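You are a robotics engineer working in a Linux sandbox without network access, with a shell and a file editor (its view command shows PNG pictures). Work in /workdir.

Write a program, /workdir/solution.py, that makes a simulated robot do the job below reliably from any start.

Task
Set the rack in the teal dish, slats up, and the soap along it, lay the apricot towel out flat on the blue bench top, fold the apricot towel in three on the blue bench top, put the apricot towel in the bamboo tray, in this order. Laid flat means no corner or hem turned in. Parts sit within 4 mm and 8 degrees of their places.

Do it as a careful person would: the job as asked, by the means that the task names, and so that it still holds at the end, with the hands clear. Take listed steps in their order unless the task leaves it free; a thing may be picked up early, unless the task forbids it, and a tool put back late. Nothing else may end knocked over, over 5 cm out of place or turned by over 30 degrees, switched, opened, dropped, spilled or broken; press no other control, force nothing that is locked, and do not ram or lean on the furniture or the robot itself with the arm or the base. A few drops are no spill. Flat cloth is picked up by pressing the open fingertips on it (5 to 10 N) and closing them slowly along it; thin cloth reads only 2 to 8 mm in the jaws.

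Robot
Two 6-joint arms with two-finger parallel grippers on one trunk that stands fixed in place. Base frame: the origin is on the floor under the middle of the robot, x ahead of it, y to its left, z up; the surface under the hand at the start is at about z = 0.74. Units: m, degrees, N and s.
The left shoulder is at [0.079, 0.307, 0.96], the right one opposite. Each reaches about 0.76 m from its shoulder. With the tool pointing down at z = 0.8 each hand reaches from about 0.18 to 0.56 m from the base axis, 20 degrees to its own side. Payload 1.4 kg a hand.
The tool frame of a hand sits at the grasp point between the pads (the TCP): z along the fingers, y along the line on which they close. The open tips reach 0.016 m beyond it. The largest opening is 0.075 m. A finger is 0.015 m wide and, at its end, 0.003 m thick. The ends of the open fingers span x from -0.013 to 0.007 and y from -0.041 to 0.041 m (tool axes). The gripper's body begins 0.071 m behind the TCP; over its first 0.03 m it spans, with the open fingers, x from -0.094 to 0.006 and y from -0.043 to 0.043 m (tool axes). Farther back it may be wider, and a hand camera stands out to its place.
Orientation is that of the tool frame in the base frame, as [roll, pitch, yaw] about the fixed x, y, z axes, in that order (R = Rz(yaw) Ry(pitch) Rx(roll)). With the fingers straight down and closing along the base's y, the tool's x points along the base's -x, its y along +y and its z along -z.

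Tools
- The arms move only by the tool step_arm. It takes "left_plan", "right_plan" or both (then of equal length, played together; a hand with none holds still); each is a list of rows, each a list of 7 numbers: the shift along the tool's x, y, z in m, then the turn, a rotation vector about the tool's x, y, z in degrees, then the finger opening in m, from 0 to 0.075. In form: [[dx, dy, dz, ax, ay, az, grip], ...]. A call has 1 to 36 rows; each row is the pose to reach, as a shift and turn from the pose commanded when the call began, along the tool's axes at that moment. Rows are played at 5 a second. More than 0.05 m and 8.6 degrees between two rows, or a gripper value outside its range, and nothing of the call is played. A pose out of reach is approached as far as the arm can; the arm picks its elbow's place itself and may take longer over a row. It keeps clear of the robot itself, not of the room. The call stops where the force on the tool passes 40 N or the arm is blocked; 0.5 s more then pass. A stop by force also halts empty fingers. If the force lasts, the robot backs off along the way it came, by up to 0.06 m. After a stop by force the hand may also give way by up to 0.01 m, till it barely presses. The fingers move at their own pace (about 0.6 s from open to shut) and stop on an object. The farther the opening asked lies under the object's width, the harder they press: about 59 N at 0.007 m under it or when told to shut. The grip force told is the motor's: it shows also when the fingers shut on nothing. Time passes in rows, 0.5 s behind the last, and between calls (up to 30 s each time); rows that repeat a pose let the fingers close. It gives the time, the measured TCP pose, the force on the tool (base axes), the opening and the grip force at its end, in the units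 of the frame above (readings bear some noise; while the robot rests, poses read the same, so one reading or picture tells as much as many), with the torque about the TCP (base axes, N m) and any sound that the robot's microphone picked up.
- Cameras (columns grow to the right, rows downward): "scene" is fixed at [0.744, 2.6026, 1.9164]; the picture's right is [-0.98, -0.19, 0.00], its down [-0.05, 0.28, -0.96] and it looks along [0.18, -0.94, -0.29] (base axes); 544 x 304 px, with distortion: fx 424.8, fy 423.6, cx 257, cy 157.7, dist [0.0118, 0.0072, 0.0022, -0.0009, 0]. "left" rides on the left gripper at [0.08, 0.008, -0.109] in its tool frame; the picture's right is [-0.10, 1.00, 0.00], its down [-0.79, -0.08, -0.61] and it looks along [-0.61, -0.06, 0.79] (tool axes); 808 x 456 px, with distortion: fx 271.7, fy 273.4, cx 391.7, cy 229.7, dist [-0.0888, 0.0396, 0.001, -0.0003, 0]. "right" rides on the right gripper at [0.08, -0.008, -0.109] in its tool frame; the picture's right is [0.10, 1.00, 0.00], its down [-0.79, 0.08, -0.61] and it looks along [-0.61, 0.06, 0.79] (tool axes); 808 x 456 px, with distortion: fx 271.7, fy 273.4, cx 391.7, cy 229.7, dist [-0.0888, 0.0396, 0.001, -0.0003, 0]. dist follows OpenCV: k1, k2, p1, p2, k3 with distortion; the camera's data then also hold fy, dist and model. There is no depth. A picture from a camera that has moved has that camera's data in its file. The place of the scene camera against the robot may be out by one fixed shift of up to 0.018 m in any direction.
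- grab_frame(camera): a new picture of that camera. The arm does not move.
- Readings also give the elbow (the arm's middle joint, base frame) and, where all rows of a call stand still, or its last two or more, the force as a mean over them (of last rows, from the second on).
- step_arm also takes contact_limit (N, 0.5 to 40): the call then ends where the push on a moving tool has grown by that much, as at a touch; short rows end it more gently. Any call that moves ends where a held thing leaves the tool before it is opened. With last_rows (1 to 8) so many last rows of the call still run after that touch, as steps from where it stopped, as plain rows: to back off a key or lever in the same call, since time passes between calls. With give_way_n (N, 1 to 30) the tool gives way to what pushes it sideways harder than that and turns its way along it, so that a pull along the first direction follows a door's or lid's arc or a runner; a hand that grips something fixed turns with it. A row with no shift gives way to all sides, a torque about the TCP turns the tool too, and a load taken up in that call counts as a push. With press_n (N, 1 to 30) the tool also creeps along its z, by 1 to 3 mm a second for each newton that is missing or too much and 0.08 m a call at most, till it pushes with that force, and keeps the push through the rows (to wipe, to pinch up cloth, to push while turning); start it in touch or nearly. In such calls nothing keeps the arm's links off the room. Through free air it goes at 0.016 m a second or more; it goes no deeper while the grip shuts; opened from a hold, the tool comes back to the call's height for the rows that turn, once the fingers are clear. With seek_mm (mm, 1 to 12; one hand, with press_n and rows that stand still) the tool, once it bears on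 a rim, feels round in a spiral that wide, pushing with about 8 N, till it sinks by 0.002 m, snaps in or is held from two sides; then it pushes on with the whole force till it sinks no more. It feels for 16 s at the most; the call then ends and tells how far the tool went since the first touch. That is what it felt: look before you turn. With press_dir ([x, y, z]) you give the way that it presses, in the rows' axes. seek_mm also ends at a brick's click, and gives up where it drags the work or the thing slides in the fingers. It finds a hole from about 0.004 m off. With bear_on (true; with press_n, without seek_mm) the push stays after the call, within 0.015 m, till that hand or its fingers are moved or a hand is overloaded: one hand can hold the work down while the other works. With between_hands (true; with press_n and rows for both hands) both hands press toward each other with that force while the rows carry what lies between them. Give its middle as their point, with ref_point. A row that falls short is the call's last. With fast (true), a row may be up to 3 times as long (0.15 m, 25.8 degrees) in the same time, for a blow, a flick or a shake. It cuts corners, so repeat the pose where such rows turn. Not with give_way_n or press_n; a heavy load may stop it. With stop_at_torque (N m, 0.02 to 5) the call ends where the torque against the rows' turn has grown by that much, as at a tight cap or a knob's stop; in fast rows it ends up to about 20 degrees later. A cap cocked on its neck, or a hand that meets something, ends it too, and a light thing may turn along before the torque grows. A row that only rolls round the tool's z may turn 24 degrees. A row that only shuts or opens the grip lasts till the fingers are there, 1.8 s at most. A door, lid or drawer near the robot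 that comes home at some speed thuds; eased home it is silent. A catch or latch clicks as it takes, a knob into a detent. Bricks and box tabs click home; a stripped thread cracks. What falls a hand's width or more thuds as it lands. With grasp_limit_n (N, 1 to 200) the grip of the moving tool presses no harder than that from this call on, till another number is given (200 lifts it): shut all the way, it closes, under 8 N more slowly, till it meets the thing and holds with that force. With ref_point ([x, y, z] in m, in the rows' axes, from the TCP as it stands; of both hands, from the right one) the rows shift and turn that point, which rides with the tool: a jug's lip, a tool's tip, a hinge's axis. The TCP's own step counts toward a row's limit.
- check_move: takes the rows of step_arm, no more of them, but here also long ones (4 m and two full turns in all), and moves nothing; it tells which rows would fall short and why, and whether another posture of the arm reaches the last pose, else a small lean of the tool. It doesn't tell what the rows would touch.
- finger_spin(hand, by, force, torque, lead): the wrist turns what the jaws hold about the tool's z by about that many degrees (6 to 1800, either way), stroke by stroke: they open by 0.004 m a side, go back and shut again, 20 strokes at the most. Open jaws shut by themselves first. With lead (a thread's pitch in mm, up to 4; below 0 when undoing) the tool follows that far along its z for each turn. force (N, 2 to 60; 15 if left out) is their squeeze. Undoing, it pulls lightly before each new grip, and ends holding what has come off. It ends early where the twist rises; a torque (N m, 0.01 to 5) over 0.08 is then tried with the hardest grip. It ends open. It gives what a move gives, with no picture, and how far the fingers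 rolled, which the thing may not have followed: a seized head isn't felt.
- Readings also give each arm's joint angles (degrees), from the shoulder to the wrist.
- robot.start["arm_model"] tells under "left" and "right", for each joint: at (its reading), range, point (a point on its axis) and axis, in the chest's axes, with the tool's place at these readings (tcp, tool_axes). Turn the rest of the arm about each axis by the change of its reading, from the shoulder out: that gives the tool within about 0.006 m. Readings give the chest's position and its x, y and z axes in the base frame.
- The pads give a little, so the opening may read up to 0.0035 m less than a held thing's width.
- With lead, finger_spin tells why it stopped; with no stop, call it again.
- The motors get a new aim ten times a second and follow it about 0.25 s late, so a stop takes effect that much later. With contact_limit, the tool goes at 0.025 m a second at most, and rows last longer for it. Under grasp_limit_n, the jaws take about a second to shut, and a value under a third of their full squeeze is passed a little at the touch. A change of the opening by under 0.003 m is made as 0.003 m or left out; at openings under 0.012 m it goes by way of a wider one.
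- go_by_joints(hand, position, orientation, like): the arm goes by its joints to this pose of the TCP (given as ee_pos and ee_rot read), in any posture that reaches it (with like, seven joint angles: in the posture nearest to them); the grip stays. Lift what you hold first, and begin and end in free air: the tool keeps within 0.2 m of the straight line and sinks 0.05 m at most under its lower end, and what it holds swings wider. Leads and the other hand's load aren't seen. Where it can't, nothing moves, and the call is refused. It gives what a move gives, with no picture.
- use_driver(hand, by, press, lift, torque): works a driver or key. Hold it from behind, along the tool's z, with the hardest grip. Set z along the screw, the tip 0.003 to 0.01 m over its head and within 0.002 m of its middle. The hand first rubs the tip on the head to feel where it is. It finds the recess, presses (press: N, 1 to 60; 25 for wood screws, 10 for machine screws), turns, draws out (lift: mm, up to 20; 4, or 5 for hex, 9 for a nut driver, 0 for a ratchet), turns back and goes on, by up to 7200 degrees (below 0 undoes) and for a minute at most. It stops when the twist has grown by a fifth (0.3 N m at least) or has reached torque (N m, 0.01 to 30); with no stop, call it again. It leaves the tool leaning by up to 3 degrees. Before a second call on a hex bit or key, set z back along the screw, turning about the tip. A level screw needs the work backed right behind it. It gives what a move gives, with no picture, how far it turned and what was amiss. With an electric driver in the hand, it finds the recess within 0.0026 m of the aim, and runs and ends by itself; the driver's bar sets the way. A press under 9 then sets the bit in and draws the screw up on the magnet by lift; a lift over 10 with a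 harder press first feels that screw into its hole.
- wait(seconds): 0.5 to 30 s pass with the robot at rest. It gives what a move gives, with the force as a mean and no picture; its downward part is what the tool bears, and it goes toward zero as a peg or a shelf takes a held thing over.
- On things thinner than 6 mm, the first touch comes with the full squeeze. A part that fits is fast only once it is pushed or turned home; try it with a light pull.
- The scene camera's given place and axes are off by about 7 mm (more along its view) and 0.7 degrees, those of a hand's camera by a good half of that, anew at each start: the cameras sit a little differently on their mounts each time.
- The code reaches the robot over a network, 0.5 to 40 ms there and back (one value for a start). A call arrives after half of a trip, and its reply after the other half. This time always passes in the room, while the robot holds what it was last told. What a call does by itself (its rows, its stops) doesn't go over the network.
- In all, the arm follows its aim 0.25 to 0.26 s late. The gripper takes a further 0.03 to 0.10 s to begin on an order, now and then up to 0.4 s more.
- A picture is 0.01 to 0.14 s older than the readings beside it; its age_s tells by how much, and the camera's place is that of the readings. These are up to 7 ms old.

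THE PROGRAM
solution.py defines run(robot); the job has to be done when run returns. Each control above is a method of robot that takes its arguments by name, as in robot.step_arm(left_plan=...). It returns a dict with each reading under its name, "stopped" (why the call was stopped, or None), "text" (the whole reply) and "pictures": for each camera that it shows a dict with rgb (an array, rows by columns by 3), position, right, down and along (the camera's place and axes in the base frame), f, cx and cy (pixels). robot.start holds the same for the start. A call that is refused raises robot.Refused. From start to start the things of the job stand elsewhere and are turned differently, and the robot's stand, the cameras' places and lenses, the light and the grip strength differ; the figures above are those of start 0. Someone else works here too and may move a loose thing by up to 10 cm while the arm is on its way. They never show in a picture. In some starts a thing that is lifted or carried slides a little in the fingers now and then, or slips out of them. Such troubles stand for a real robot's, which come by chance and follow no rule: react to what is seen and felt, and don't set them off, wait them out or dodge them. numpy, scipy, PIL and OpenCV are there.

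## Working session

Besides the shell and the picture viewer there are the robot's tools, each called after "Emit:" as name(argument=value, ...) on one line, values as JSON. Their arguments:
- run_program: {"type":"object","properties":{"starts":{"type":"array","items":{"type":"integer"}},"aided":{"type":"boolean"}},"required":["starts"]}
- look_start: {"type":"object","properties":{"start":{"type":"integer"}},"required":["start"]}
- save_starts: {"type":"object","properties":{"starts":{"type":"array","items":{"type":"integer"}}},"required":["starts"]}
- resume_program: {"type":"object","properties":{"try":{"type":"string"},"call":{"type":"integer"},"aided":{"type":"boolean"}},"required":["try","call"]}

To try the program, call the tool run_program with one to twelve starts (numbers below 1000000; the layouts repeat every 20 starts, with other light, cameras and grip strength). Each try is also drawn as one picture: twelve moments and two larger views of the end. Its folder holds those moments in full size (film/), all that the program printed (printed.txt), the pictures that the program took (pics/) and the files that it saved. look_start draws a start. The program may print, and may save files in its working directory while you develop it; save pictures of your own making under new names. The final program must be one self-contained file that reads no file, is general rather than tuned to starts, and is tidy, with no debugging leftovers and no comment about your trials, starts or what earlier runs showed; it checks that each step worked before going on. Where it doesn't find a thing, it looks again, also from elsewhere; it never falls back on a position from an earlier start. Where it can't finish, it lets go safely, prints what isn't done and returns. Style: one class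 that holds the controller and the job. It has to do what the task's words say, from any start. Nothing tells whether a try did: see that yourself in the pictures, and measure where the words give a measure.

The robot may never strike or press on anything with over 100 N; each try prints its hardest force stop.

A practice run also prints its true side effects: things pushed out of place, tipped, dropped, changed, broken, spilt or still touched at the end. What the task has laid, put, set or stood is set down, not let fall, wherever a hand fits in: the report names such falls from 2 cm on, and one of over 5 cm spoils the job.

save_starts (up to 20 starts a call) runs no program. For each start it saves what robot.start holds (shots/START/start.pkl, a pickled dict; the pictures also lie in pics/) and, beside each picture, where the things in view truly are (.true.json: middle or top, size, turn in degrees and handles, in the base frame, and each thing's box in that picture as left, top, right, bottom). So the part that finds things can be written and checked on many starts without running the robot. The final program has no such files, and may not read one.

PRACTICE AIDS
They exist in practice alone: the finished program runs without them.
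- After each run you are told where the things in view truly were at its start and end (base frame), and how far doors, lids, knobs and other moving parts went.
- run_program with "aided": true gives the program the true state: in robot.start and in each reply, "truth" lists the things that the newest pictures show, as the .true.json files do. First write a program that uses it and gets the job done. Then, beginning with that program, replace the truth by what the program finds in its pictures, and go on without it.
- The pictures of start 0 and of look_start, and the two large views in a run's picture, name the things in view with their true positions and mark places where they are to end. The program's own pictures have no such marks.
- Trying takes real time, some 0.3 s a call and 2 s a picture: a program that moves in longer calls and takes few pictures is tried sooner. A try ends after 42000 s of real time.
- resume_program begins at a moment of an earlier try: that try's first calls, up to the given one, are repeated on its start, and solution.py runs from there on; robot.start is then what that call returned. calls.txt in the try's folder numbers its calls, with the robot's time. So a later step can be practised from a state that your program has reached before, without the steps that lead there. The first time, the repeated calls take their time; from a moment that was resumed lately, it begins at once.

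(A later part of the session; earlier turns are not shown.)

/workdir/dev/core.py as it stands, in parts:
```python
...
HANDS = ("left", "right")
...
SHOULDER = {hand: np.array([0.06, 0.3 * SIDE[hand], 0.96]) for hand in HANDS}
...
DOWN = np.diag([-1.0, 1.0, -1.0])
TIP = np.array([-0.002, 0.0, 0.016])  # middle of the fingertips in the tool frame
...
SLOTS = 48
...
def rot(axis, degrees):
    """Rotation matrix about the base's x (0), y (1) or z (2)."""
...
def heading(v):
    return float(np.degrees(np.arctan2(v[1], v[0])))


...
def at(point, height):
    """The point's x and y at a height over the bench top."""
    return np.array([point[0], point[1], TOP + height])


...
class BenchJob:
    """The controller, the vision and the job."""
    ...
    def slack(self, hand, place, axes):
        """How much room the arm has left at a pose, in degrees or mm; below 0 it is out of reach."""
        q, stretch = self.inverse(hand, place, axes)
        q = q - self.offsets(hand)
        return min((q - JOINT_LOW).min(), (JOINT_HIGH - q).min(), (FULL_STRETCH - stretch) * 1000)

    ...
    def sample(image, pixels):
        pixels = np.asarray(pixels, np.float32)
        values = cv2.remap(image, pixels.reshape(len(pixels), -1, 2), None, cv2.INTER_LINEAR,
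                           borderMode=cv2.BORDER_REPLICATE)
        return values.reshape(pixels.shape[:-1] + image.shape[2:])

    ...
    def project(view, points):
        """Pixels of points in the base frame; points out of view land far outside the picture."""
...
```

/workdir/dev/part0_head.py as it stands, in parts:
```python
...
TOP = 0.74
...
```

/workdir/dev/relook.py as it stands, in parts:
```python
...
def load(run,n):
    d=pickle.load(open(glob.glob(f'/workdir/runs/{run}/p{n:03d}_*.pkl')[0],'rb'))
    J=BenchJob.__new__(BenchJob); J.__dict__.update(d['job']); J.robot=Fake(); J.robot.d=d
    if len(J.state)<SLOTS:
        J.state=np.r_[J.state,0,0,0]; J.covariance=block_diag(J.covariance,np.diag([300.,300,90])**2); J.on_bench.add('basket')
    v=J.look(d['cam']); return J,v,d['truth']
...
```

```bash
cd /workdir/dev; cat part3_parts.py; cat harness.py g_common.py m.py lg.sh sh.py relook.py
```

```text
    # ------------------------------------------------------------------ finding things

    def survey(self):
        """Look over the bench from several postures, so that both arms are modelled."""
        for x, y, z, yaw in ((0.32, 0.22, 0.99, -10), (0.42, 0.27, 0.97, -75), (0.36, 0.16, 0.92, 20)):
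            self.follow({hand: [(np.array([x, 0.04 + y * SIDE[hand], z]), facing(yaw * SIDE[hand]), OPEN)]
                         for hand in HANDS}, hold=1)
            for hand in HANDS:
                self.look(hand)

    def park(self, hands):
        """Take hands up and out of the way."""
        hands = [hand for hand in hands if np.linalg.norm(self.pose(hand)[0] - self.rest_pose(hand)[0]) > 0.03]
        if hands:
            self.rise(hands, 0.12)
            self.follow({hand: [(*self.rest_pose(hand), None)] for hand in hands})

    def lookouts(self, first):
        """Pictures of the bench from one place after another, beginning with the given hand."""
        for x, y, z, yaw, tilt in ((0.33, 0.13, 0.95, -10, 0), (0.42, 0.3, 0.98, -60, 10), (0.3, 0.3, 0.99, 15, 5),
                                   (0.5, 0.1, 0.98, -25, 25), (0.26, 0.05, 0.93, -30, 0), (0.55, 0.35, 0.98, 10, 25)):
            for hand in (first, OTHER[first]):
                self.park([OTHER[hand]])
                self.rise([hand], 0.12)
                self.move(hand, np.array([x, y * SIDE[hand], z]), facing(yaw * SIDE[hand], tilt), hold=1)
                yield self.look(hand)

    def find(self, name, hand):
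        """Look from place to place until a thing that stands on the bench is seen."""
        if not any(name in view.seen for view in self.lookouts(hand)):
            raise RuntimeError(f"the {name} is not to be seen")

    # ------------------------------------------------------------------ rack and soap

    def place_of(self, name):
        """Where a part belongs."""
        place, axes = self.thing("dish")
        return at(place + axes @ self.rack_offset * (0.7 if name == "soap" else 0.0), SEAT[name]), axes

    @staticmethod
    def grasp_pose(pose, flip, tilt, above=0.0):
        """TCP pose for taking a part by its long sides."""
        axes = facing(heading(pose[1][:, 0]) + flip, tilt)
        return pose[0] + [0, 0, GRASP_HEIGHT + above] - axes @ TIP, axes

    def plan_carry(self, source, target, hands=HANDS):
        """The hand, the flips at both ends and the tilt that best reach both poses, or None."""
        options = []
        for hand in hands:
            for tilt in (0, 8, -8, 16, 24, 32):
                ends = [max((min(self.slack(hand, *self.grasp_pose(pose, flip, tilt, above)) for above in (0.0, 0.06)), flip)
                            for flip in (0, 180)) for pose in (source, target)]
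                room = min(ends[0][0], ends[1][0])
                if room > 3:
                    options.append((min(room, 18) - 0.3 * abs(tilt), hand, ends[0][1], ends[1][1], tilt))
        return max(options)[1:] if options else None

    def distance(self, name, points):
        """How far points lie outside a thing, seen from above."""
        place, axes = self.thing(name)
        beyond = np.abs((points - place) @ axes)[..., :2] - np.array(SIZE[name][:2]) / 2
        return np.linalg.norm(np.maximum(beyond, 0), axis=-1) + np.minimum(beyond.max(-1), 0)

    def room_for_part(self, spot, source):
        """Whether a part that comes from source can be set down at a spot."""
        return self.distance("bench", spot) < -0.06 and all(
            self.distance(name, spot) > 0.07 or np.linalg.norm(self.thing(name)[0] - source) < 0.01 for name in self.on_bench)

    def halfway(self, source, target):
        """A free spot on the bench from which a part can be carried on, where no single carry does it."""
        near = self.thing("bench")[0][0] - SIZE["bench"][0] / 2
        spots = [(at((x, y), 0.0), rot(2, yaw)) for x in np.arange(near + 0.07, 0.62, 0.03)
                 for y in self.thing("bench")[0][1] + np.arange(-0.2, 0.16, 0.03) for yaw in (0, 45, 90, 135)]
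        for spot in sorted(spots, key=lambda spot: np.linalg.norm(spot[0] - [0.4, 0.0, TOP])):
            if self.room_for_part(spot[0], source[0]) and self.plan_carry(source, spot) and self.plan_carry(spot, target):
                return spot
        raise RuntimeError("a part is out of reach")

    def part_seen(self, view, name):
        """A part's pose in the picture: on the bench, or in or on the dish."""
        if name in view.seen:
            return self.thing(name)
        beside = view.mask["bench"] | view.mask["dish"] | (view.mask["wood"] & (name == "soap"))
        match = self.track(view, name, self.place_of(name), [12, 12, 4, 8, 8, 8], beside, margin=24)
        if match is None or match.agreeing < 0.75 * len(match.rays):
            match = self.search(view, name, SEAT[name], beside) or match
        if match is None or match.doubt[:2].max() > 2.5:
            return None
        return match.pose

    def pick(self, name, source, target):
        """Take a part up. Returns (hand, the part's pose in the tool frame), or None with empty hands."""
        opening = SIZE[name][1] + 0.016
        for _ in range(6):
            plan = self.plan_carry(source, target) or self.plan_carry(source, self.halfway(source, target))
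            hand, flip, _, tilt = plan
            hover = self.grasp_pose(source, flip, tilt, 0.035)
            self.park([OTHER[hand]])
            if np.linalg.norm(self.pose(hand)[0] - hover[0]) > 0.02 or np.linalg.norm(turn_of(hover[1] @ self.pose(hand)[1].T)) > 12:
                self.rise([hand], 0.08)
                self.move(hand, hover[0] + [0, 0, 0.04], hover[1], opening)
            self.move(hand, *hover, opening, pace=0.025, hold=1)
            seen = self.part_seen(self.look(hand), name)
            if seen is None:
                return None
            twist = wrap(heading(seen[1][:, 0]) - heading(source[1][:, 0]), 180)
            near = np.linalg.norm(seen[0] - source[0]) < 0.008 and abs(twist) < 8
            source = seen[0], rot(2, heading(source[1][:, 0]) + twist)
            if near:
                break
        else:
            return None
        grasp = self.grasp_pose(source, flip, tilt)
        self.settle(hand, *self.grasp_pose(source, flip, tilt, 0.016), 0.002, 3)
        if not self.move(hand, *grasp, pace=0.006, contact_limit=8):
            self.settle(hand, *grasp, 0.0008, 4)
        if abs(self.pose(hand)[0][2] - grasp[0][2]) < 0.003:
            self.set_grip([hand], 0.0, 6, grasp_limit_n=25)
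            place, axes = self.pose(hand)
            inside = axes.T @ (source[0] + [0, 0, 0.012] - place) * [1, 0, 1] - axes.T @ [0, 0, 0.012]
            if self.holds(hand, name):
                self.on_bench.discard(name)
                self.move(hand, place + [0, 0, TOP + CARRY_HEIGHT - source[0][2]], axes)
                return hand, (inside, grasp[1].T @ source[1])
        self.set_grip([hand], OPEN, 3)
        self.rise([hand], 0.08)
        return None

    def holds(self, hand, name):
        return -0.007 < self.width(hand) - SIZE[name][1] < 0.006

    def held_pose(self, view, name, held):
        """A held part's pose in the tool frame, corrected by the picture."""
        place, axes = view.tool
        beside = view.mask["bench"] | view.mask["dish"] | (view.mask["wood"] & (name == "soap"))
        match = self.track(view, name, (place + axes @ held[0], axes @ held[1]), [10, 2, 3, 1.5, 6, 2], beside, margin=30)
        return held if match is None else (axes.T @ (match.pose[0] - place), axes.T @ match.pose[1])

    def carry_pose(self, hand, held, target, above):
        """TCP pose that has the held part level, that high over the target."""
        poses = []
        for flip in (0, 180):
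            axes = target[1] @ rot(2, flip) @ held[1].T
            poses.append((target[0] + [0, 0, above] - axes @ held[0], axes))
        return max(poses, key=lambda pose: self.slack(hand, *pose))

    def put(self, hand, name, held, spot=None):
        """Carry the held part to its place, or to a spot on the bench, and set it down."""
        clear, low = (0.018 if name == "rack" else 0.01), 0.0015
        above, trims = clear, 0
        for attempt in range(14):
            target = spot or self.place_of(name)
            far = np.linalg.norm((self.tip(hand) - target[0])[:2]) > 0.018
            if far:
                above = clear
            goal = self.carry_pose(hand, held, target, TOP + CARRY_HEIGHT - target[0][2] if far else above)
            if self.slack(hand, *goal) < 0 and not spot:
                spot = self.halfway_in_hand(hand, held)
                continue
            if far:
                self.rise([hand], CARRY_HEIGHT + GRASP_HEIGHT)
                self.move(hand, *goal, pace=0.025, hold=1)
            else:
                self.settle(hand, *goal, *((0.0015, 2) if above == clear else (0.0008, 4)))
            if not self.holds(hand, name):
                break
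            view = self.look(hand)
            held = self.held_pose(view, name, held)
            if not spot and "dish" not in view.seen:
                self.rise([hand], 0.09 + 0.005 * attempt)
                self.look(hand)
                above = clear
                continue
            target = spot or self.place_of(name)
            off = self.carry_pose(hand, held, target, above)[0] - self.pose(hand)[0]
            if far or np.linalg.norm(off) > (0.004 if above == clear else 0.006):
                above = clear
            elif above == clear:
                self.settle(hand, *self.carry_pose(hand, held, target, clear - 0.003), 0.001, 4)
                self.settle(hand, *self.carry_pose(hand, held, target, 0.005), 0.0012, 2)
                if self.pose(hand)[0][2] < self.carry_pose(hand, held, target, 0.009)[0][2]:
                    above = low
            elif np.hypot(*off[:2]) < 0.0012 + 0.0003 * trims:
                break
            else:
                trims += 1
        else:
            self.move(hand, self.pose(hand)[0] - [0, 0, self.tip(hand)[2] - TOP - GRASP_HEIGHT], contact_limit=4)
        self.set_grip([hand], SIZE[name][1] + 0.01, 3)
        place = self.pose(hand)[0]
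        self.follow({hand: [(place + [0, 0, 0.02], None, None), (place + [0, 0, 0.045], None, OPEN)]}, pace=0.012, hold=2)

    def halfway_in_hand(self, hand, held):
        """A free spot on the bench that the hand reaches with the part as it holds it."""
        place, axes = self.pose(hand)
        spots = [(at(place + rot(2, a)[:, 0] * r, 0.0), rot(2, heading((axes @ held[1])[:, 0])))
                 for r in (0.0, 0.04, 0.08, 0.12, 0.16) for a in range(0, 360, 30)]
        for spot in spots:
            if self.room_for_part(spot[0], place) and self.slack(hand, *self.carry_pose(hand, held, spot, 0.02)) > 3:
                return spot
        raise RuntimeError("no free spot for a part")

    def seat(self, name):
        """Bring a part to its place and check it there; again if it isn't well within the limits."""
        source, hand = (self.thing(name) if name in self.found else None), "right" if name == "rack" else "left"
        for attempt in range(8):
            if "dish" not in self.found:
                self.find("dish", hand)
            if source is None:
                source = next(filter(None, (self.part_seen(view, name) for view in self.lookouts(hand))), None)
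            if source is None:
                raise RuntimeError(f"the {name} is not to be seen")
            taken = self.pick(name, source, self.place_of(name))
            if taken:
                hand, held = taken
                direct = self.slack(hand, *self.carry_pose(hand, held, self.place_of(name), 0.02)) > 0
                self.put(hand, name, held, None if direct else self.halfway(source, self.place_of(name)))
            view = self.look(hand)
            source = self.part_seen(view, name) if taken else None
            if source is None or "dish" not in view.seen:
                continue
            place, axes = self.place_of(name)
            off = source[0] - place
            twist = wrap(heading(source[1][:, 0]) - heading(axes[:, 0]), 180)
            level = abs(off[2]) < 0.004 and source[1][2, 2] > np.cos(np.radians(5))
            if level and np.hypot(*off[:2]) < 0.0022 + 0.0003 * attempt and abs(twist) < 4.5:
                if name == "rack":
                    self.rack_offset = axes.T @ off * [1, 1, 0]
                return
        raise RuntimeError(f"the {name} would not sit in its place")


# ======================= development harness (not part of the final program) =======================
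import os, sys, pickle, time, traceback
sys.path.insert(0, '/workdir/dev')
import overlay
np.set_printoptions(precision=3, suppress=True, linewidth=200)
START = int(os.getcwd().split('start')[-1]) if 'start' in os.getcwd() else 0
LOG = open('log.txt', 'w', buffering=1)
def log(*a): print(*a, file=LOG)
class Spy:
    def __init__(s, robot, n=0):
        s.r = robot; s.start = robot.start; s.Refused = robot.Refused; s.n = n; s.job = None; s.truth = {}; s.t0 = time.time(); s.time = 0
        for t in robot.start.get('truth', []): s.truth[t['name']] = t
    def __getattr__(s, name):
        f = getattr(s.r, name)
        def g(**k):
            s.save(); r = f(**k); s.n += 1; s.time = r.get('time_s', s.time)
            for t in r.get('truth', []): s.truth[t['name']] = t
            who = '<'.join(fr.name for fr in traceback.extract_stack()[-2:-7:-1] if fr.name not in ('step', 'follow', 'look', 'run', 'main', '<module>'))
            if name == 'step_arm':
                hs = [h for h in HANDS if h + '_plan' in k]; s.job.reading.update(r)
                log(s.n, '%.1f' % s.time, who, len(k[hs[0] + '_plan']), *[f"{h[0].upper()}{(s.job.tip(h) - [0, 0, TOP]).round(3)} w{r[h + '_gripper_width']:.4f} F{r[h + '_wrist_force']}" for h in hs], (r['stopped'] or '')[:60])
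            return r
        return g
    def save(s):
        d = {k: v for k, v in s.job.__dict__.items() if k != 'robot'}
        d['reading'] = {k: v for k, v in d['reading'].items() if k not in ('pictures', 'text')}
        os.makedirs('st', exist_ok=True); pickle.dump(d, open(f'st/{s.n}.pkl', 'wb'))
class Dev(BenchJob):
    def look(s, hand):
        before = {k: pickle.loads(pickle.dumps(v)) for k, v in s.__dict__.items() if k not in ('robot', 'reading')}
        before['reading'] = {k: v for k, v in s.reading.items() if k not in ('pictures', 'text')}
        v = super().look(hand); n = s.robot.n
        pickle.dump(dict(pic=v.picture, cam=hand, job=before, truth=dict(s.robot.truth)), open(f'p{n:03d}_{hand}.pkl', 'wb'))
        t = s.towel_truth()
        log(n, 'look', hand, sorted(v.seen - {'bench'}))
        return v
    def report(s, tag, name, pose):
        d = s.thing('dish'); e = pose[0] + pose[1][:, 2] * SIZE[name][2] / 2 - d[0] - [0, 0, .008]
        log('   ', tag, name, 'est', (e * 1e3).round(1), round(wrap(heading(pose[1][:, 0]) - heading(d[1][:, 0]), 180), 1), round(np.degrees(np.arccos(min(1, pose[1][2, 2])))), 'true', s.true_off(name, 'dish'))
    def held_pose(s, v, name, held):
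        h = super().held_pose(v, name, held); s.report('held' if h is not held else 'NOT SEEN held', name, (v.tool[0] + v.tool[1] @ h[0], v.tool[1] @ h[1])); return h
    def part_seen(s, v, name):
        p = super().part_seen(v, name)
        if p is not None and np.linalg.norm(p[0] - s.thing('dish')[0]) < .05: s.report('seen', name, p)
        return p
    def shift(s):
        return np.r_[s.thing('dish')[0][:2] - s.robot.truth['teal soap dish']['centre'][:2], 0]
    def corners(s): return np.array(s.towel_truth()['own_corners']) + s.shift()
    def say(s, tag):
        t = s.towel_truth(); log('  ##', tag, t['own_corners'], t['lies_open'], t['top_z'])
    def note(s, tag, *x):
        K = s.corners() - [0, 0, TOP]; t = s.towel_truth()
        def nm(p): d = np.linalg.norm(K + [0, 0, TOP] - p, axis=1); return 'ABCD'[d.argmin()] + '%d' % (d.min() * 1e3)
        if tag in ('corners', 'again'): log('  ##', tag, [(c[0][:2].round(3).tolist(), round(c[1]), round(float(c[2]), 3), nm(c[0])) for c in x[0]])
        elif tag == 'fresh': log('  ##', tag, (x[0] - [0, 0, TOP]).round(3), nm(x[0]), *x[1:])
        else: log('  ##', tag, s.robot.n, *x, *[h[0].upper() + nm(s.tip(h)) for h in HANDS if s.has_cloth(h)], (K * 1e3).round().astype(int).tolist(), t['lies_open'])
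    def towel_truth(s): return s.robot.truth.get('apricot towel')
    def true_off(s, a, b):
        T = s.robot.truth; N = dict(dish='teal soap dish', rack='slatted soap rack', soap='lavender guest soap')
        if N[a] not in T or N[b] not in T: return None
        A, B = T[N[a]], T[N[b]]
        return '%s %d %d' % (((np.array(A['centre']) - B['centre']) * 1e3).round().astype(int), wrap(A['yaw'] - B['yaw'], 180), A['tilt'])
def begin(robot, resume=None):
    """resume=(try, call): take the job's state from that try"""
    spy = Spy(robot, resume[1] if resume else 0)
    if resume:
        J = Dev.__new__(Dev); J.__dict__.update(pickle.load(open(f'/workdir/runs/{resume[0]}/st/{resume[1]}.pkl', 'rb'))); J.robot = spy
    else:
        J = Dev(spy)
    spy.job = J
    return J
def done(J):
    J.robot.save(); t=J.towel_truth(); print(J.robot.n,'w',J.width('left'),J.width('right'),'sim',J.robot.time,'real', round(time.time() - J.robot.t0))
def grab(J,h,pt,along=None,op=0.05,force=7,pile=.008):
    o=J.pinch_pose(h,at(pt,0),along); log('  pinch pose',h,pt,along,o and (round(heading(o[1][:,1])-90),round(np.degrees(np.arccos(-o[1][2,2])))))
    if o is None: raise RuntimeError('no pinch pose')
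    p,R=o
    J.rise([h],0.09); J.follow({h:[(p+[0,0,.09],R,op),(p+[0,0,.05],R,op)]},hold=1); J.look(h)
    ok=J.pinch(h,p,R,op,force,pile); J.look(h); J.say('pinched %s %.4f'%(ok,J.width(h))); return ok
def prep(J):
    J.survey(); J.park(['left'])
    if 'basket' not in J.found: J.find('basket','right')
    if 'tray' not in J.found: J.find('tray','left')
def near(J,h):
    K=J.corners(); d=np.linalg.norm(K-J.tip(h),axis=1); return 'ABCD'[d.argmin()]+' %.3f'%d.min()
def done(J):
    J.robot.save(); t=J.towel_truth(); print(J.robot.n,'w',J.width('left'),J.width('right'),'sim',J.robot.time,'real', round(time.time() - J.robot.t0))
def grab(J,h,pt,along=None,op=0.05,force=7,pile=.008):
    o=J.pinch_pose(h,at(pt,0),along); log('  pinch pose',h,pt,along,o and (round(heading(o[1][:,1])-90),round(np.degrees(np.arccos(-o[1][2,2])))))
    if o is None: raise RuntimeError('no pinch pose')
    p,R=o
    J.rise([h],0.09); J.follow({h:[(p+[0,0,.09],R,op),(p+[0,0,.05],R,op)]},hold=1); J.look(h)
    ok=J.pinch(h,p,R,op,force,pile); J.look(h); J.say('pinched %s %.4f'%(ok,J.width(h))); return ok
def prep(J):
    J.survey(); J.park(['left'])
    if 'basket' not in J.found: J.find('basket','right')
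    if 'tray' not in J.found: J.find('tray','left')
def near(J,h):
    K=J.corners(); d=np.linalg.norm(K-J.tip(h),axis=1); return 'ABCD'[d.argmin()]+' %.3f'%d.min()
def run(robot):
    J = begin(robot)
    try:
        prep(J); log('site',J.site()); J.spread_out(); J.note('released')
        for h in HANDS: J.view_of(h,J.site()+[.05,.06*SIDE[h],0],.12,.3,30); J.park([h])
        J.note('end')
    except RuntimeError as e: print(e)
    done(J)
#!/bin/bash
# lg.sh run-glob regex [cols]
for r in $(ls -d /workdir/runs/$1 | sort -t t -k3 -n); do echo "== ${r##*/}"; grep -v '^[0-9]* look' $r/log.txt | sed 's/play_rows<//; s/\], \[/|/g; s/, /,/g; s/0\./\./g' | grep -E "$2" | cut -c1-${3:-140}; done
import sys,glob,pickle,os
from PIL import Image,ImageDraw
# sh.py cols width run:idx,idx ...   (idx: python index into the run's pictures, or pNN)
cols=int(sys.argv[1]); w=int(sys.argv[2]); fs=[]
for a in sys.argv[3:]:
    r,ix=a.split(':')
    for d in sorted(glob.glob(f'/workdir/runs/{r}'),key=lambda d:int(d.split('start')[-1])):
        P=sorted(glob.glob(d+'/p*.pkl'))
        for i in ix.split(','):
            if '~' in i: lo,hi=i.split('~'); fs+=[p for p in P if int(lo)<=int(os.path.basename(p)[1:4])<=int(hi or 999)]
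            elif i[0]=='p': fs+=glob.glob(f'{d}/p{int(i[1:]):03d}_*.pkl')
            else: fs.append(P[int(i)])
h=w*456//808
im=Image.new('RGB',(w*cols,h*((len(fs)+cols-1)//cols)))
for i,f in enumerate(fs):
    a=Image.fromarray(pickle.load(open(f,'rb'))['pic']['rgb']).resize((w,h),Image.LANCZOS).rotate(180)
    ImageDraw.Draw(a).text((3,3),f.split('start')[-1][:-4],fill=(255,255,0)); im.paste(a,(w*(i%cols),h*(i//cols)))
im.save('/tmp/z.png')
import pickle,glob,sys
sys.path.insert(0,'/workdir/dev')
from core import *
import overlay
np.set_printoptions(precision=1,suppress=True,linewidth=200)
class Fake:
    def grab_frame(s,camera): return {'pictures':{camera:s.d['pic']}}
def load(run,n):
    d=pickle.load(open(glob.glob(f'/workdir/runs/{run}/p{n:03d}_*.pkl')[0],'rb'))
    J=BenchJob.__new__(BenchJob); J.__dict__.update(d['job']); J.robot=Fake(); J.robot.d=d
    if len(J.state)<SLOTS:
        J.state=np.r_[J.state,0,0,0]; J.covariance=block_diag(J.covariance,np.diag([300.,300,90])**2); J.on_bench.add('basket')
    v=J.look(d['cam']); return J,v,d['truth']
def zoom(J,v,centre,items,half=110,K=4):
    u,w=J.project(v,centre)[0]; M=np.array([[K,0,-K*(u-half)+(K-1)/2],[0,K,-K*(w-half)+(K-1)/2]])
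    im=cv2.warpAffine(v.picture['rgb'],M,(2*half*K,2*half*K),flags=cv2.INTER_CUBIC)
    P=lambda pts:J.project(v,pts)@M[:,:2].T+M[:,2]
    for name,pose,rays in items:
        if pose is not None:
            h=cv2.convexHull((P(SHAPE[name]@pose[1].T+pose[0])*16).astype(np.int32)); cv2.polylines(im,[h],True,(255,255,0),1,cv2.LINE_AA,4)
        if rays is not None and len(rays):
            for p in P(v.place+(rays*v.scale+v.shift)@v.axes.T): cv2.circle(im,tuple(np.clip(p,-999,3000).round().astype(int).tolist()),2,(255,0,0),-1)
    return im[::-1,::-1]
```

```bash
cd /workdir/dev; ./lg.sh '019_*' 'fresh|set_grip<take_lowest.* 3 |taken' 100 | sed 's/F\[.*//; s/set_grip<take_lowest<spread_out 3//; s/\[\[.*//' | awk '/^==/{printf "\n%s\n",$0;next}/fresh/{printf "  %s %s %s",$(NF-2),$(NF-1),$NF;next}/taken/{printf " TAKEN %s %s\n",$4,$5;next}{printf " %s;",$NF}'
```

```text
== 019_start0
  B8 -98 .037 w.0030; TAKEN LB28 RD51
  D9 -9 .07 w.0067;  D2 20 .081 w.0053; TAKEN LB25 RD16
  D18 22 .078 w.0040; TAKEN LB25 RD26
  D5 91 .078 w.0038; TAKEN LB24 RD25
  D41 91 .108 w.0068;  D34 66 .105 w.0072;  D8 42 .072 w.0038; TAKEN LB25 RD7
  D20 62 .091 w.0044; TAKEN LB25 RD15
  D6 89 .072 w.0042; TAKEN LB25 RD26
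  D5 65 .073 w.0053; TAKEN LB24 RD14

== 019_start1
  B7 -97 .037 w.0055;  B3 7 .089 w.0026; TAKEN LB32 RD159
  D2 98 .032 w.0024; TAKEN LB34 RD17
  A11 -85 .008 w.0022; TAKEN LA23 RC30
  A6 -3 .044 w.0323;  A6 -20 .053 w.0044; TAKEN LA20 RC30
  A7 -4 .048 w.0321;  A8 -21 .055 w.0000;  A7 -89 .062 w.0031; TAKEN LA33 RC30
  A24 -90 .032 w.0026; TAKEN LA25 RC31

== 019_start2
  B4 0 .048 w.0025; TAKEN LB24 RD60
  D2 -13 .03 w.0027; TAKEN LB30 RD7
  D2 64 .025 w.0024; TAKEN LB29 RD11
  D2 64 .009 w.0027; TAKEN LB29 RD16
  D1 18 .026 w.0047; TAKEN LB29 RD13
  D67 86 .076 w.0000;  D6 63 .08 w.0000;  D8 19 .031 w.0320;
== 019_start5

== 019_start6
  B12 -62 .036 w.0027; TAKEN LB29 RD64
  D26 -8 .061 w.0027; TAKEN LA21 RD24
  A25 -91 .05 w.0027; TAKEN LA29 RC37

== 019_start8
  B10 4 .084 w.0026; TAKEN LB30 RD162
  D11 39 .045 w.0040; TAKEN LB37 RD10
  C25 1 .08 w.0000;  D27 95 .027 w.0042; TAKEN LB33 RD38
  D17 97 .044 w.0024; TAKEN LB36 RD38
  D50 39 .053 w.0031; TAKEN LB35 RD33
  D5 4 .092 w.0004;  D4 65 .077 w.0000;  D3 44 .093 w.0015; TAKEN LB34 RD18
  D3 3 .079 w.0000;  D5 18 .087 w.0000;  D4 63 .081 w.0000;
== 019_start11
  B8 -26 .057 w.0026; TAKEN LB29 RD65
  D2 -13 .019 w.0024; TAKEN LB29 RD11
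  D2 -9 .017 w.0034; TAKEN LB28 RD16
  D2 -8 .026 w.0029; TAKEN LB26 RD17
  D3 -8 .034 w.0029; TAKEN LB25 RD14
  D12 18 .037 w.0043; TAKEN LB25 RD17
  D2 -8 .023 w.0024; TAKEN LB25 RD6
  D5 -9 .026 w.0024; TAKEN LB26 RD12

== 019_start15
  B4 -15 .045 w.0025; TAKEN LB19 RD70
  D6 -11 .035 w.0027; TAKEN LB18 RD13
  D8 101 .026 w.0023; TAKEN LB17 RD11
  C53 106 .056 w.0000;  C92 85 .113 w.0009;  D52 64 .139 w.0063;
== 019_start16
  C7 6 .037 w.0035; TAKEN LC26 RA114
  A29 -6 .078 w.0020; TAKEN LC23 RA12
  A30 46 .058 w.0045; TAKEN LD26 RA19
  A13 43 .067 w.0043; TAKEN LC25 RA33
  A9 92 .07 w.0025; TAKEN LC25 RA22
  A14 -1 .07 w.0022; TAKEN LC26 RA17

== 019_start17
  C26 -40 .038 w.0031; TAKEN LC30 RA117
  A25 -8 .072 w.0024; TAKEN LC18 RA37
  A22 50 .076 w.0037; TAKEN LC22 RA29
  A6 10 .081 w.0027; TAKEN LC19 RA21
  A7 25 .055 w.0024; TAKEN LC20 RA22
  A46 8 .072 w.0027; TAKEN LC19 RA21
  A55 7 .078 w.0000;  A26 34 .063 w.0020; TAKEN LC19 RA17
  A41 49 .062 w.0024; TAKEN LC21 RA23
```

```bash
cd /workdir/dev; ./lg.sh '019_start[16]' 'pinch<take_corner|again' 150 | sed 's/<take_corner<spread_out//; s/<take_corner//' | head -50; cat > /tmp/t.py <<'E'
from core import *
J=BenchJob.__new__(BenchJob); J.state=np.zeros(SLOTS); J.play={h:np.zeros(6) for h in HANDS}
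def ax(h,tip,t,r): return rot(2,heading(tip-SHOULDER[h]))@rot(1,-t)@rot(2,r)@DOWN
def best(h,tip,r,ts=range(0,104,2)):
    return max((round(J.slack(h,tip-ax(h,tip,t,r)@TIP,ax(h,tip,t,r))),t) for t in ts)
for H in (.6,.62,.64,.66): print(H,[best('left',at((.52,.03),H),r) for r in (0,-90,-105)], [best('left',at((.50,.05),H),r) for r in (0,-90,-105)])
for x in (.72,.75,.78,.8,.82): print(x,[[t for t in range(0,90,2) if J.slack('right',(p:=at((x,y),.04))-ax('right',p,t,90)@TIP,ax('right',p,t,90))>7][:1] for y in (-.2,-.08)])
E
PYTHONPATH=$PYTHONPATH:. python3 /tmp/t.py
```

```text
== 019_start1
  ## again [([.499,.022],14,.084,'C5')]
64 108.3 press<pinch 8 R[.536 .034 .008] w.0499 F[-5.9,-4.4,5.9] 
65 115.9 press<pinch 7 R[.545 .037 .008] w.0051 F[-4.5,-3.0,9.6] 
  ## again []
  ## again []
  ## again [([.606,.176],-53,.052,'B4')]
179 322.7 press<pinch 8 L[.634 .147 .003] w.0499 F[-2.7,1.3,4.9] 
180 33.0 press<pinch 7 L[.648 .141 .001] w.0026 F[-1.1,.4,9.0] 
== 019_start6
  ## again [([.46,-.062],22,.08,'C3')]
69 109.1 press<pinch 8 R[ .492 -.048  .004] w.0502 F[-1.6,-1.3,4.6] 
70 112.7 press<pinch 7 R[ .496 -.046  .003] w.0042 F[1.6,.6,8.9] 
  ## again []
  ## again [([.729,.272],-113,.076,'A17')]
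100 161.4 press<pinch 8 L[.727 .24  .01 ] w.0498 F[-.7,.4,3.9] 
101 163.6 press<pinch 8 L[.735 .24  .009] w.0498 F[-3.7,.4,6.5] 
102 17.5 press<pinch 7 L[.751 .235 .009] w.0053 F[-6.1,-.2,8.7] 
0.6 [(65, 102), (29, 84), (14, 84)] [(78, 102), (29, 86), (15, 76)]
0.62 [(48, 102), (28, 94), (14, 84)] [(63, 102), (29, 86), (14, 86)]
0.64 [(32, 102), (28, 94), (13, 94)] [(45, 102), (28, 92), (14, 86)]
0.66 [(15, 102), (27, 102), (13, 94)] [(28, 102), (27, 100), (13, 94)]
0.72 [[36], [44]]
0.75 [[44], [52]]
0.78 [[54], [68]]
0.8 [[64], []]
0.82 [[], []]
```

```bash
cd /workdir; ls shots | head -30 | tr '\n' ' '; python3 - <<'E'
import json,glob
for s in range(20):
    T={}
    for f in glob.glob(f'/workdir/shots/{s}/pics/*.true.json'):
        d=json.load(open(f))
        for t in (d if isinstance(d,list) else d.get('things',d.get('truth',[]))): T[t['name']]=t
    if s==0:
        for t in T.values(): print({k:v for k,v in t.items() if k not in('box',)})
    print(s,[(n.split()[-1],t.get('centre',t.get('top'))[:2]) for n,t in T.items() if n.split()[-1] not in('rack','soap','towel')])
E
```

```text
0 1 10 11 12 13 14 15 16 17 18 19 2 3 4 5 6 7 8 9 {'name': 'teal soap dish', 'centre': [0.384, -0.089, 0.748], 'size': [0.104, 0.064, 0.016], 'yaw': 101.0, 'tilt': 0, 'foot_top_z': [0.74, 0.756]}
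{'name': 'slatted soap rack', 'centre': [0.335, -0.215, 0.751], 'size': [0.09, 0.05, 0.022], 'yaw': -17.0, 'tilt': 0, 'foot_top_z': [0.74, 0.762]}
{'name': 'lavender guest soap', 'centre': [0.389, 0.048, 0.752], 'size': [0.07, 0.044, 0.024], 'yaw': -44.0, 'tilt': 0, 'foot_top_z': [0.74, 0.764]}
{'name': 'apricot towel', 'centre': [0.417, -0.38, 0.76], 'corners': [[0.322, -0.463, 0.747], [0.506, -0.472, 0.75], [0.511, -0.29, 0.747], [0.327, -0.283, 0.769]], 'top_z': 0.796, 'own_corners': [[0.327, -0.283, 0.769], [0.322, -0.463, 0.747], [0.497, -0.479, 0.782], [0.511, -0.29, 0.747]], 'lies_open': 0.31}
{'name': 'blue bench top', 'top': [0.628, 0.07, 0.74], 'size': [1.186, 0.69], 'yaw': -90.0}
{'name': 'guest tray', 'top': [0.472, 0.482, 0.745], 'size': [0.2, 0.32], 'yaw': -92.0}
{'name': 'towel basket', 'centre': [0.419, -0.38, 0.757], 'size': [0.2, 0.2, 0.035], 'yaw': -92.0, 'tilt': 0, 'foot_top_z': [0.74, 0.775]}
{'name': 'bamboo tray', 'centre': [0.472, 0.482, 0.75], 'size': [0.21, 0.33, 0.02], 'yaw': -92.0, 'tilt': 0, 'foot_top_z': [0.74, 0.76]}
0 [('dish', [0.384, -0.089]), ('top', [0.628, 0.07]), ('tray', [0.472, 0.482]), ('basket', [0.419, -0.38]), ('tray', [0.472, 0.482])]
1 [('dish', [0.316, -0.018]), ('top', [0.578, 0.17]), ('tray', [0.433, 0.551]), ('basket', [0.468, -0.281])]
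2 [('dish', [0.275, -0.086]), ('top', [0.528, 0.07]), ('tray', [0.37, 0.478]), ('basket', [0.33, -0.382])]
3 [('dish', [0.348, -0.039]), ('top', [0.578, 0.12]), ('tray', [0.423, 0.463]), ('basket', [0.432, -0.345]), ('tray', [0.423, 0.463])]
4 [('dish', [0.328, -0.144]), ('top', [0.578, 0.02]), ('tray', [0.419, 0.403]), ('tray', [0.419, 0.403]), ('basket', [0.365, -0.432])]
5 [('dish', [0.446, 0.018]), ('top', [0.678, 0.17]), ('tray', [0.528, 0.512]), ('basket', [0.575, -0.253]), ('tray', [0.528, 0.512])]
6 [('dish', [0.337, -0.116]), ('top', [0.578, 0.02]), ('tray', [0.435, 0.388]), ('tray', [0.435, 0.388]), ('basket', [0.513, -0.343])]
7 [('dish', [0.423, -0.034]), ('top', [0.678, 0.12]), ('tray', [0.542, 0.451]), ('basket', [0.523, -0.33]), ('tray', [0.542, 0.451])]
8 [('dish', [0.404, -0.127]), ('top', [0.678, 0.02]), ('tray', [0.53, 0.359]), ('tray', [0.53, 0.359]), ('basket', [0.507, -0.445])]
9 [('dish', [0.348, -0.137]), ('top', [0.628, 0.02]), ('tray', [0.474, 0.36]), ('tray', [0.474, 0.36]), ('basket', [0.422, -0.434])]
10 [('dish', [0.379, -0.026]), ('top', [0.628, 0.12]), ('tray', [0.465, 0.474]), ('basket', [0.416, -0.331])]
11 [('dish', [0.431, 0.084]), ('top', [0.678, 0.22]), ('tray', [0.532, 0.622]), ('basket', [0.483, -0.25])]
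12 [('dish', [0.344, -0.023]), ('top', [0.578, 0.12]), ('tray', [0.426, 0.503]), ('basket', [0.38, -0.333])]
13 [('dish', [0.446, 0.017]), ('top', [0.678, 0.17]), ('tray', [0.511, 0.501]), ('basket', [0.519, -0.284])]
14 [('dish', [0.28, -0.088]), ('top', [0.528, 0.07]), ('tray', [0.379, 0.476]), ('basket', [0.417, -0.284])]
15 [('dish', [0.446, -0.112]), ('top', [0.678, 0.02]), ('tray', [0.523, 0.386]), ('basket', [0.481, -0.44])]
16 [('dish', [0.425, 0.071]), ('top', [0.678, 0.17]), ('tray', [0.515, 0.531]), ('tray', [0.515, 0.531])]
17 [('dish', [0.353, -0.065]), ('top', [0.628, 0.12]), ('tray', [0.472, 0.47]), ('basket', [0.536, -0.303])]
18 [('dish', [0.359, -0.096]), ('top', [0.628, 0.02]), ('tray', [0.477, 0.397]), ('basket', [0.547, -0.361])]
19 [('dish', [0.436, 0.048]), ('top', [0.678, 0.17]), ('tray', [0.535, 0.554]), ('basket', [0.482, -0.293]), ('tray', [0.535, 0.554])]
```

View /workdir/start0/pics/000_scene.png

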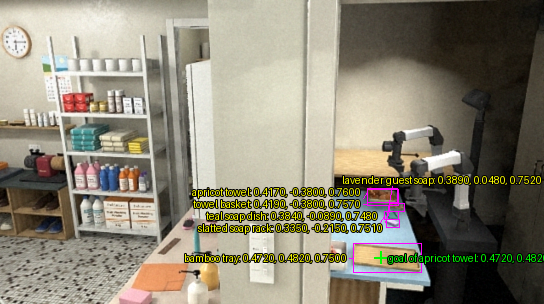

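```bash
cd /workdir/dev; cat > /tmp/t.py <<'E'
from relook import *
ims=[]
for s in (0,1,2,5,6,8,11,15):
    run=f'019_start{s}'
    fs=sorted(glob.glob(f'/workdir/runs/{run}/p*_left.pkl'))
    J,v,T=load(run,int(fs[1].split('/')[-1][1:4])); J,v,T=load(run,int(fs[0].split('/')[-1][1:4]))
    xs=np.arange(1.1,.15,-.004); ys=np.arange(.85,-.2,-.004)
    P=np.array([[x,y,TOP] for x in xs for y in ys]); px=J.project(v,P).reshape(len(xs),len(ys),2)
    im=J.sample(v.picture['rgb'],px).copy()
    for x in (.4,.6,.8,1.): im[np.abs(xs-x).argmin(),::4]=(255,255,0)
    for y in (0,.2,.4,.6): im[::4,np.abs(ys-y).argmin()]=(255,255,0)
    cv2.putText(im,str(s),(5,20),0,.6,(255,255,255),2); ims.append(im)
cv2.imwrite('/tmp/z.png',np.vstack([np.hstack(ims[:4]),np.hstack(ims[4:])])[:,:,::-1])
E
PYTHONPATH=$PYTHONPATH:. python3 /tmp/t.py
```

```text
(no output)
```

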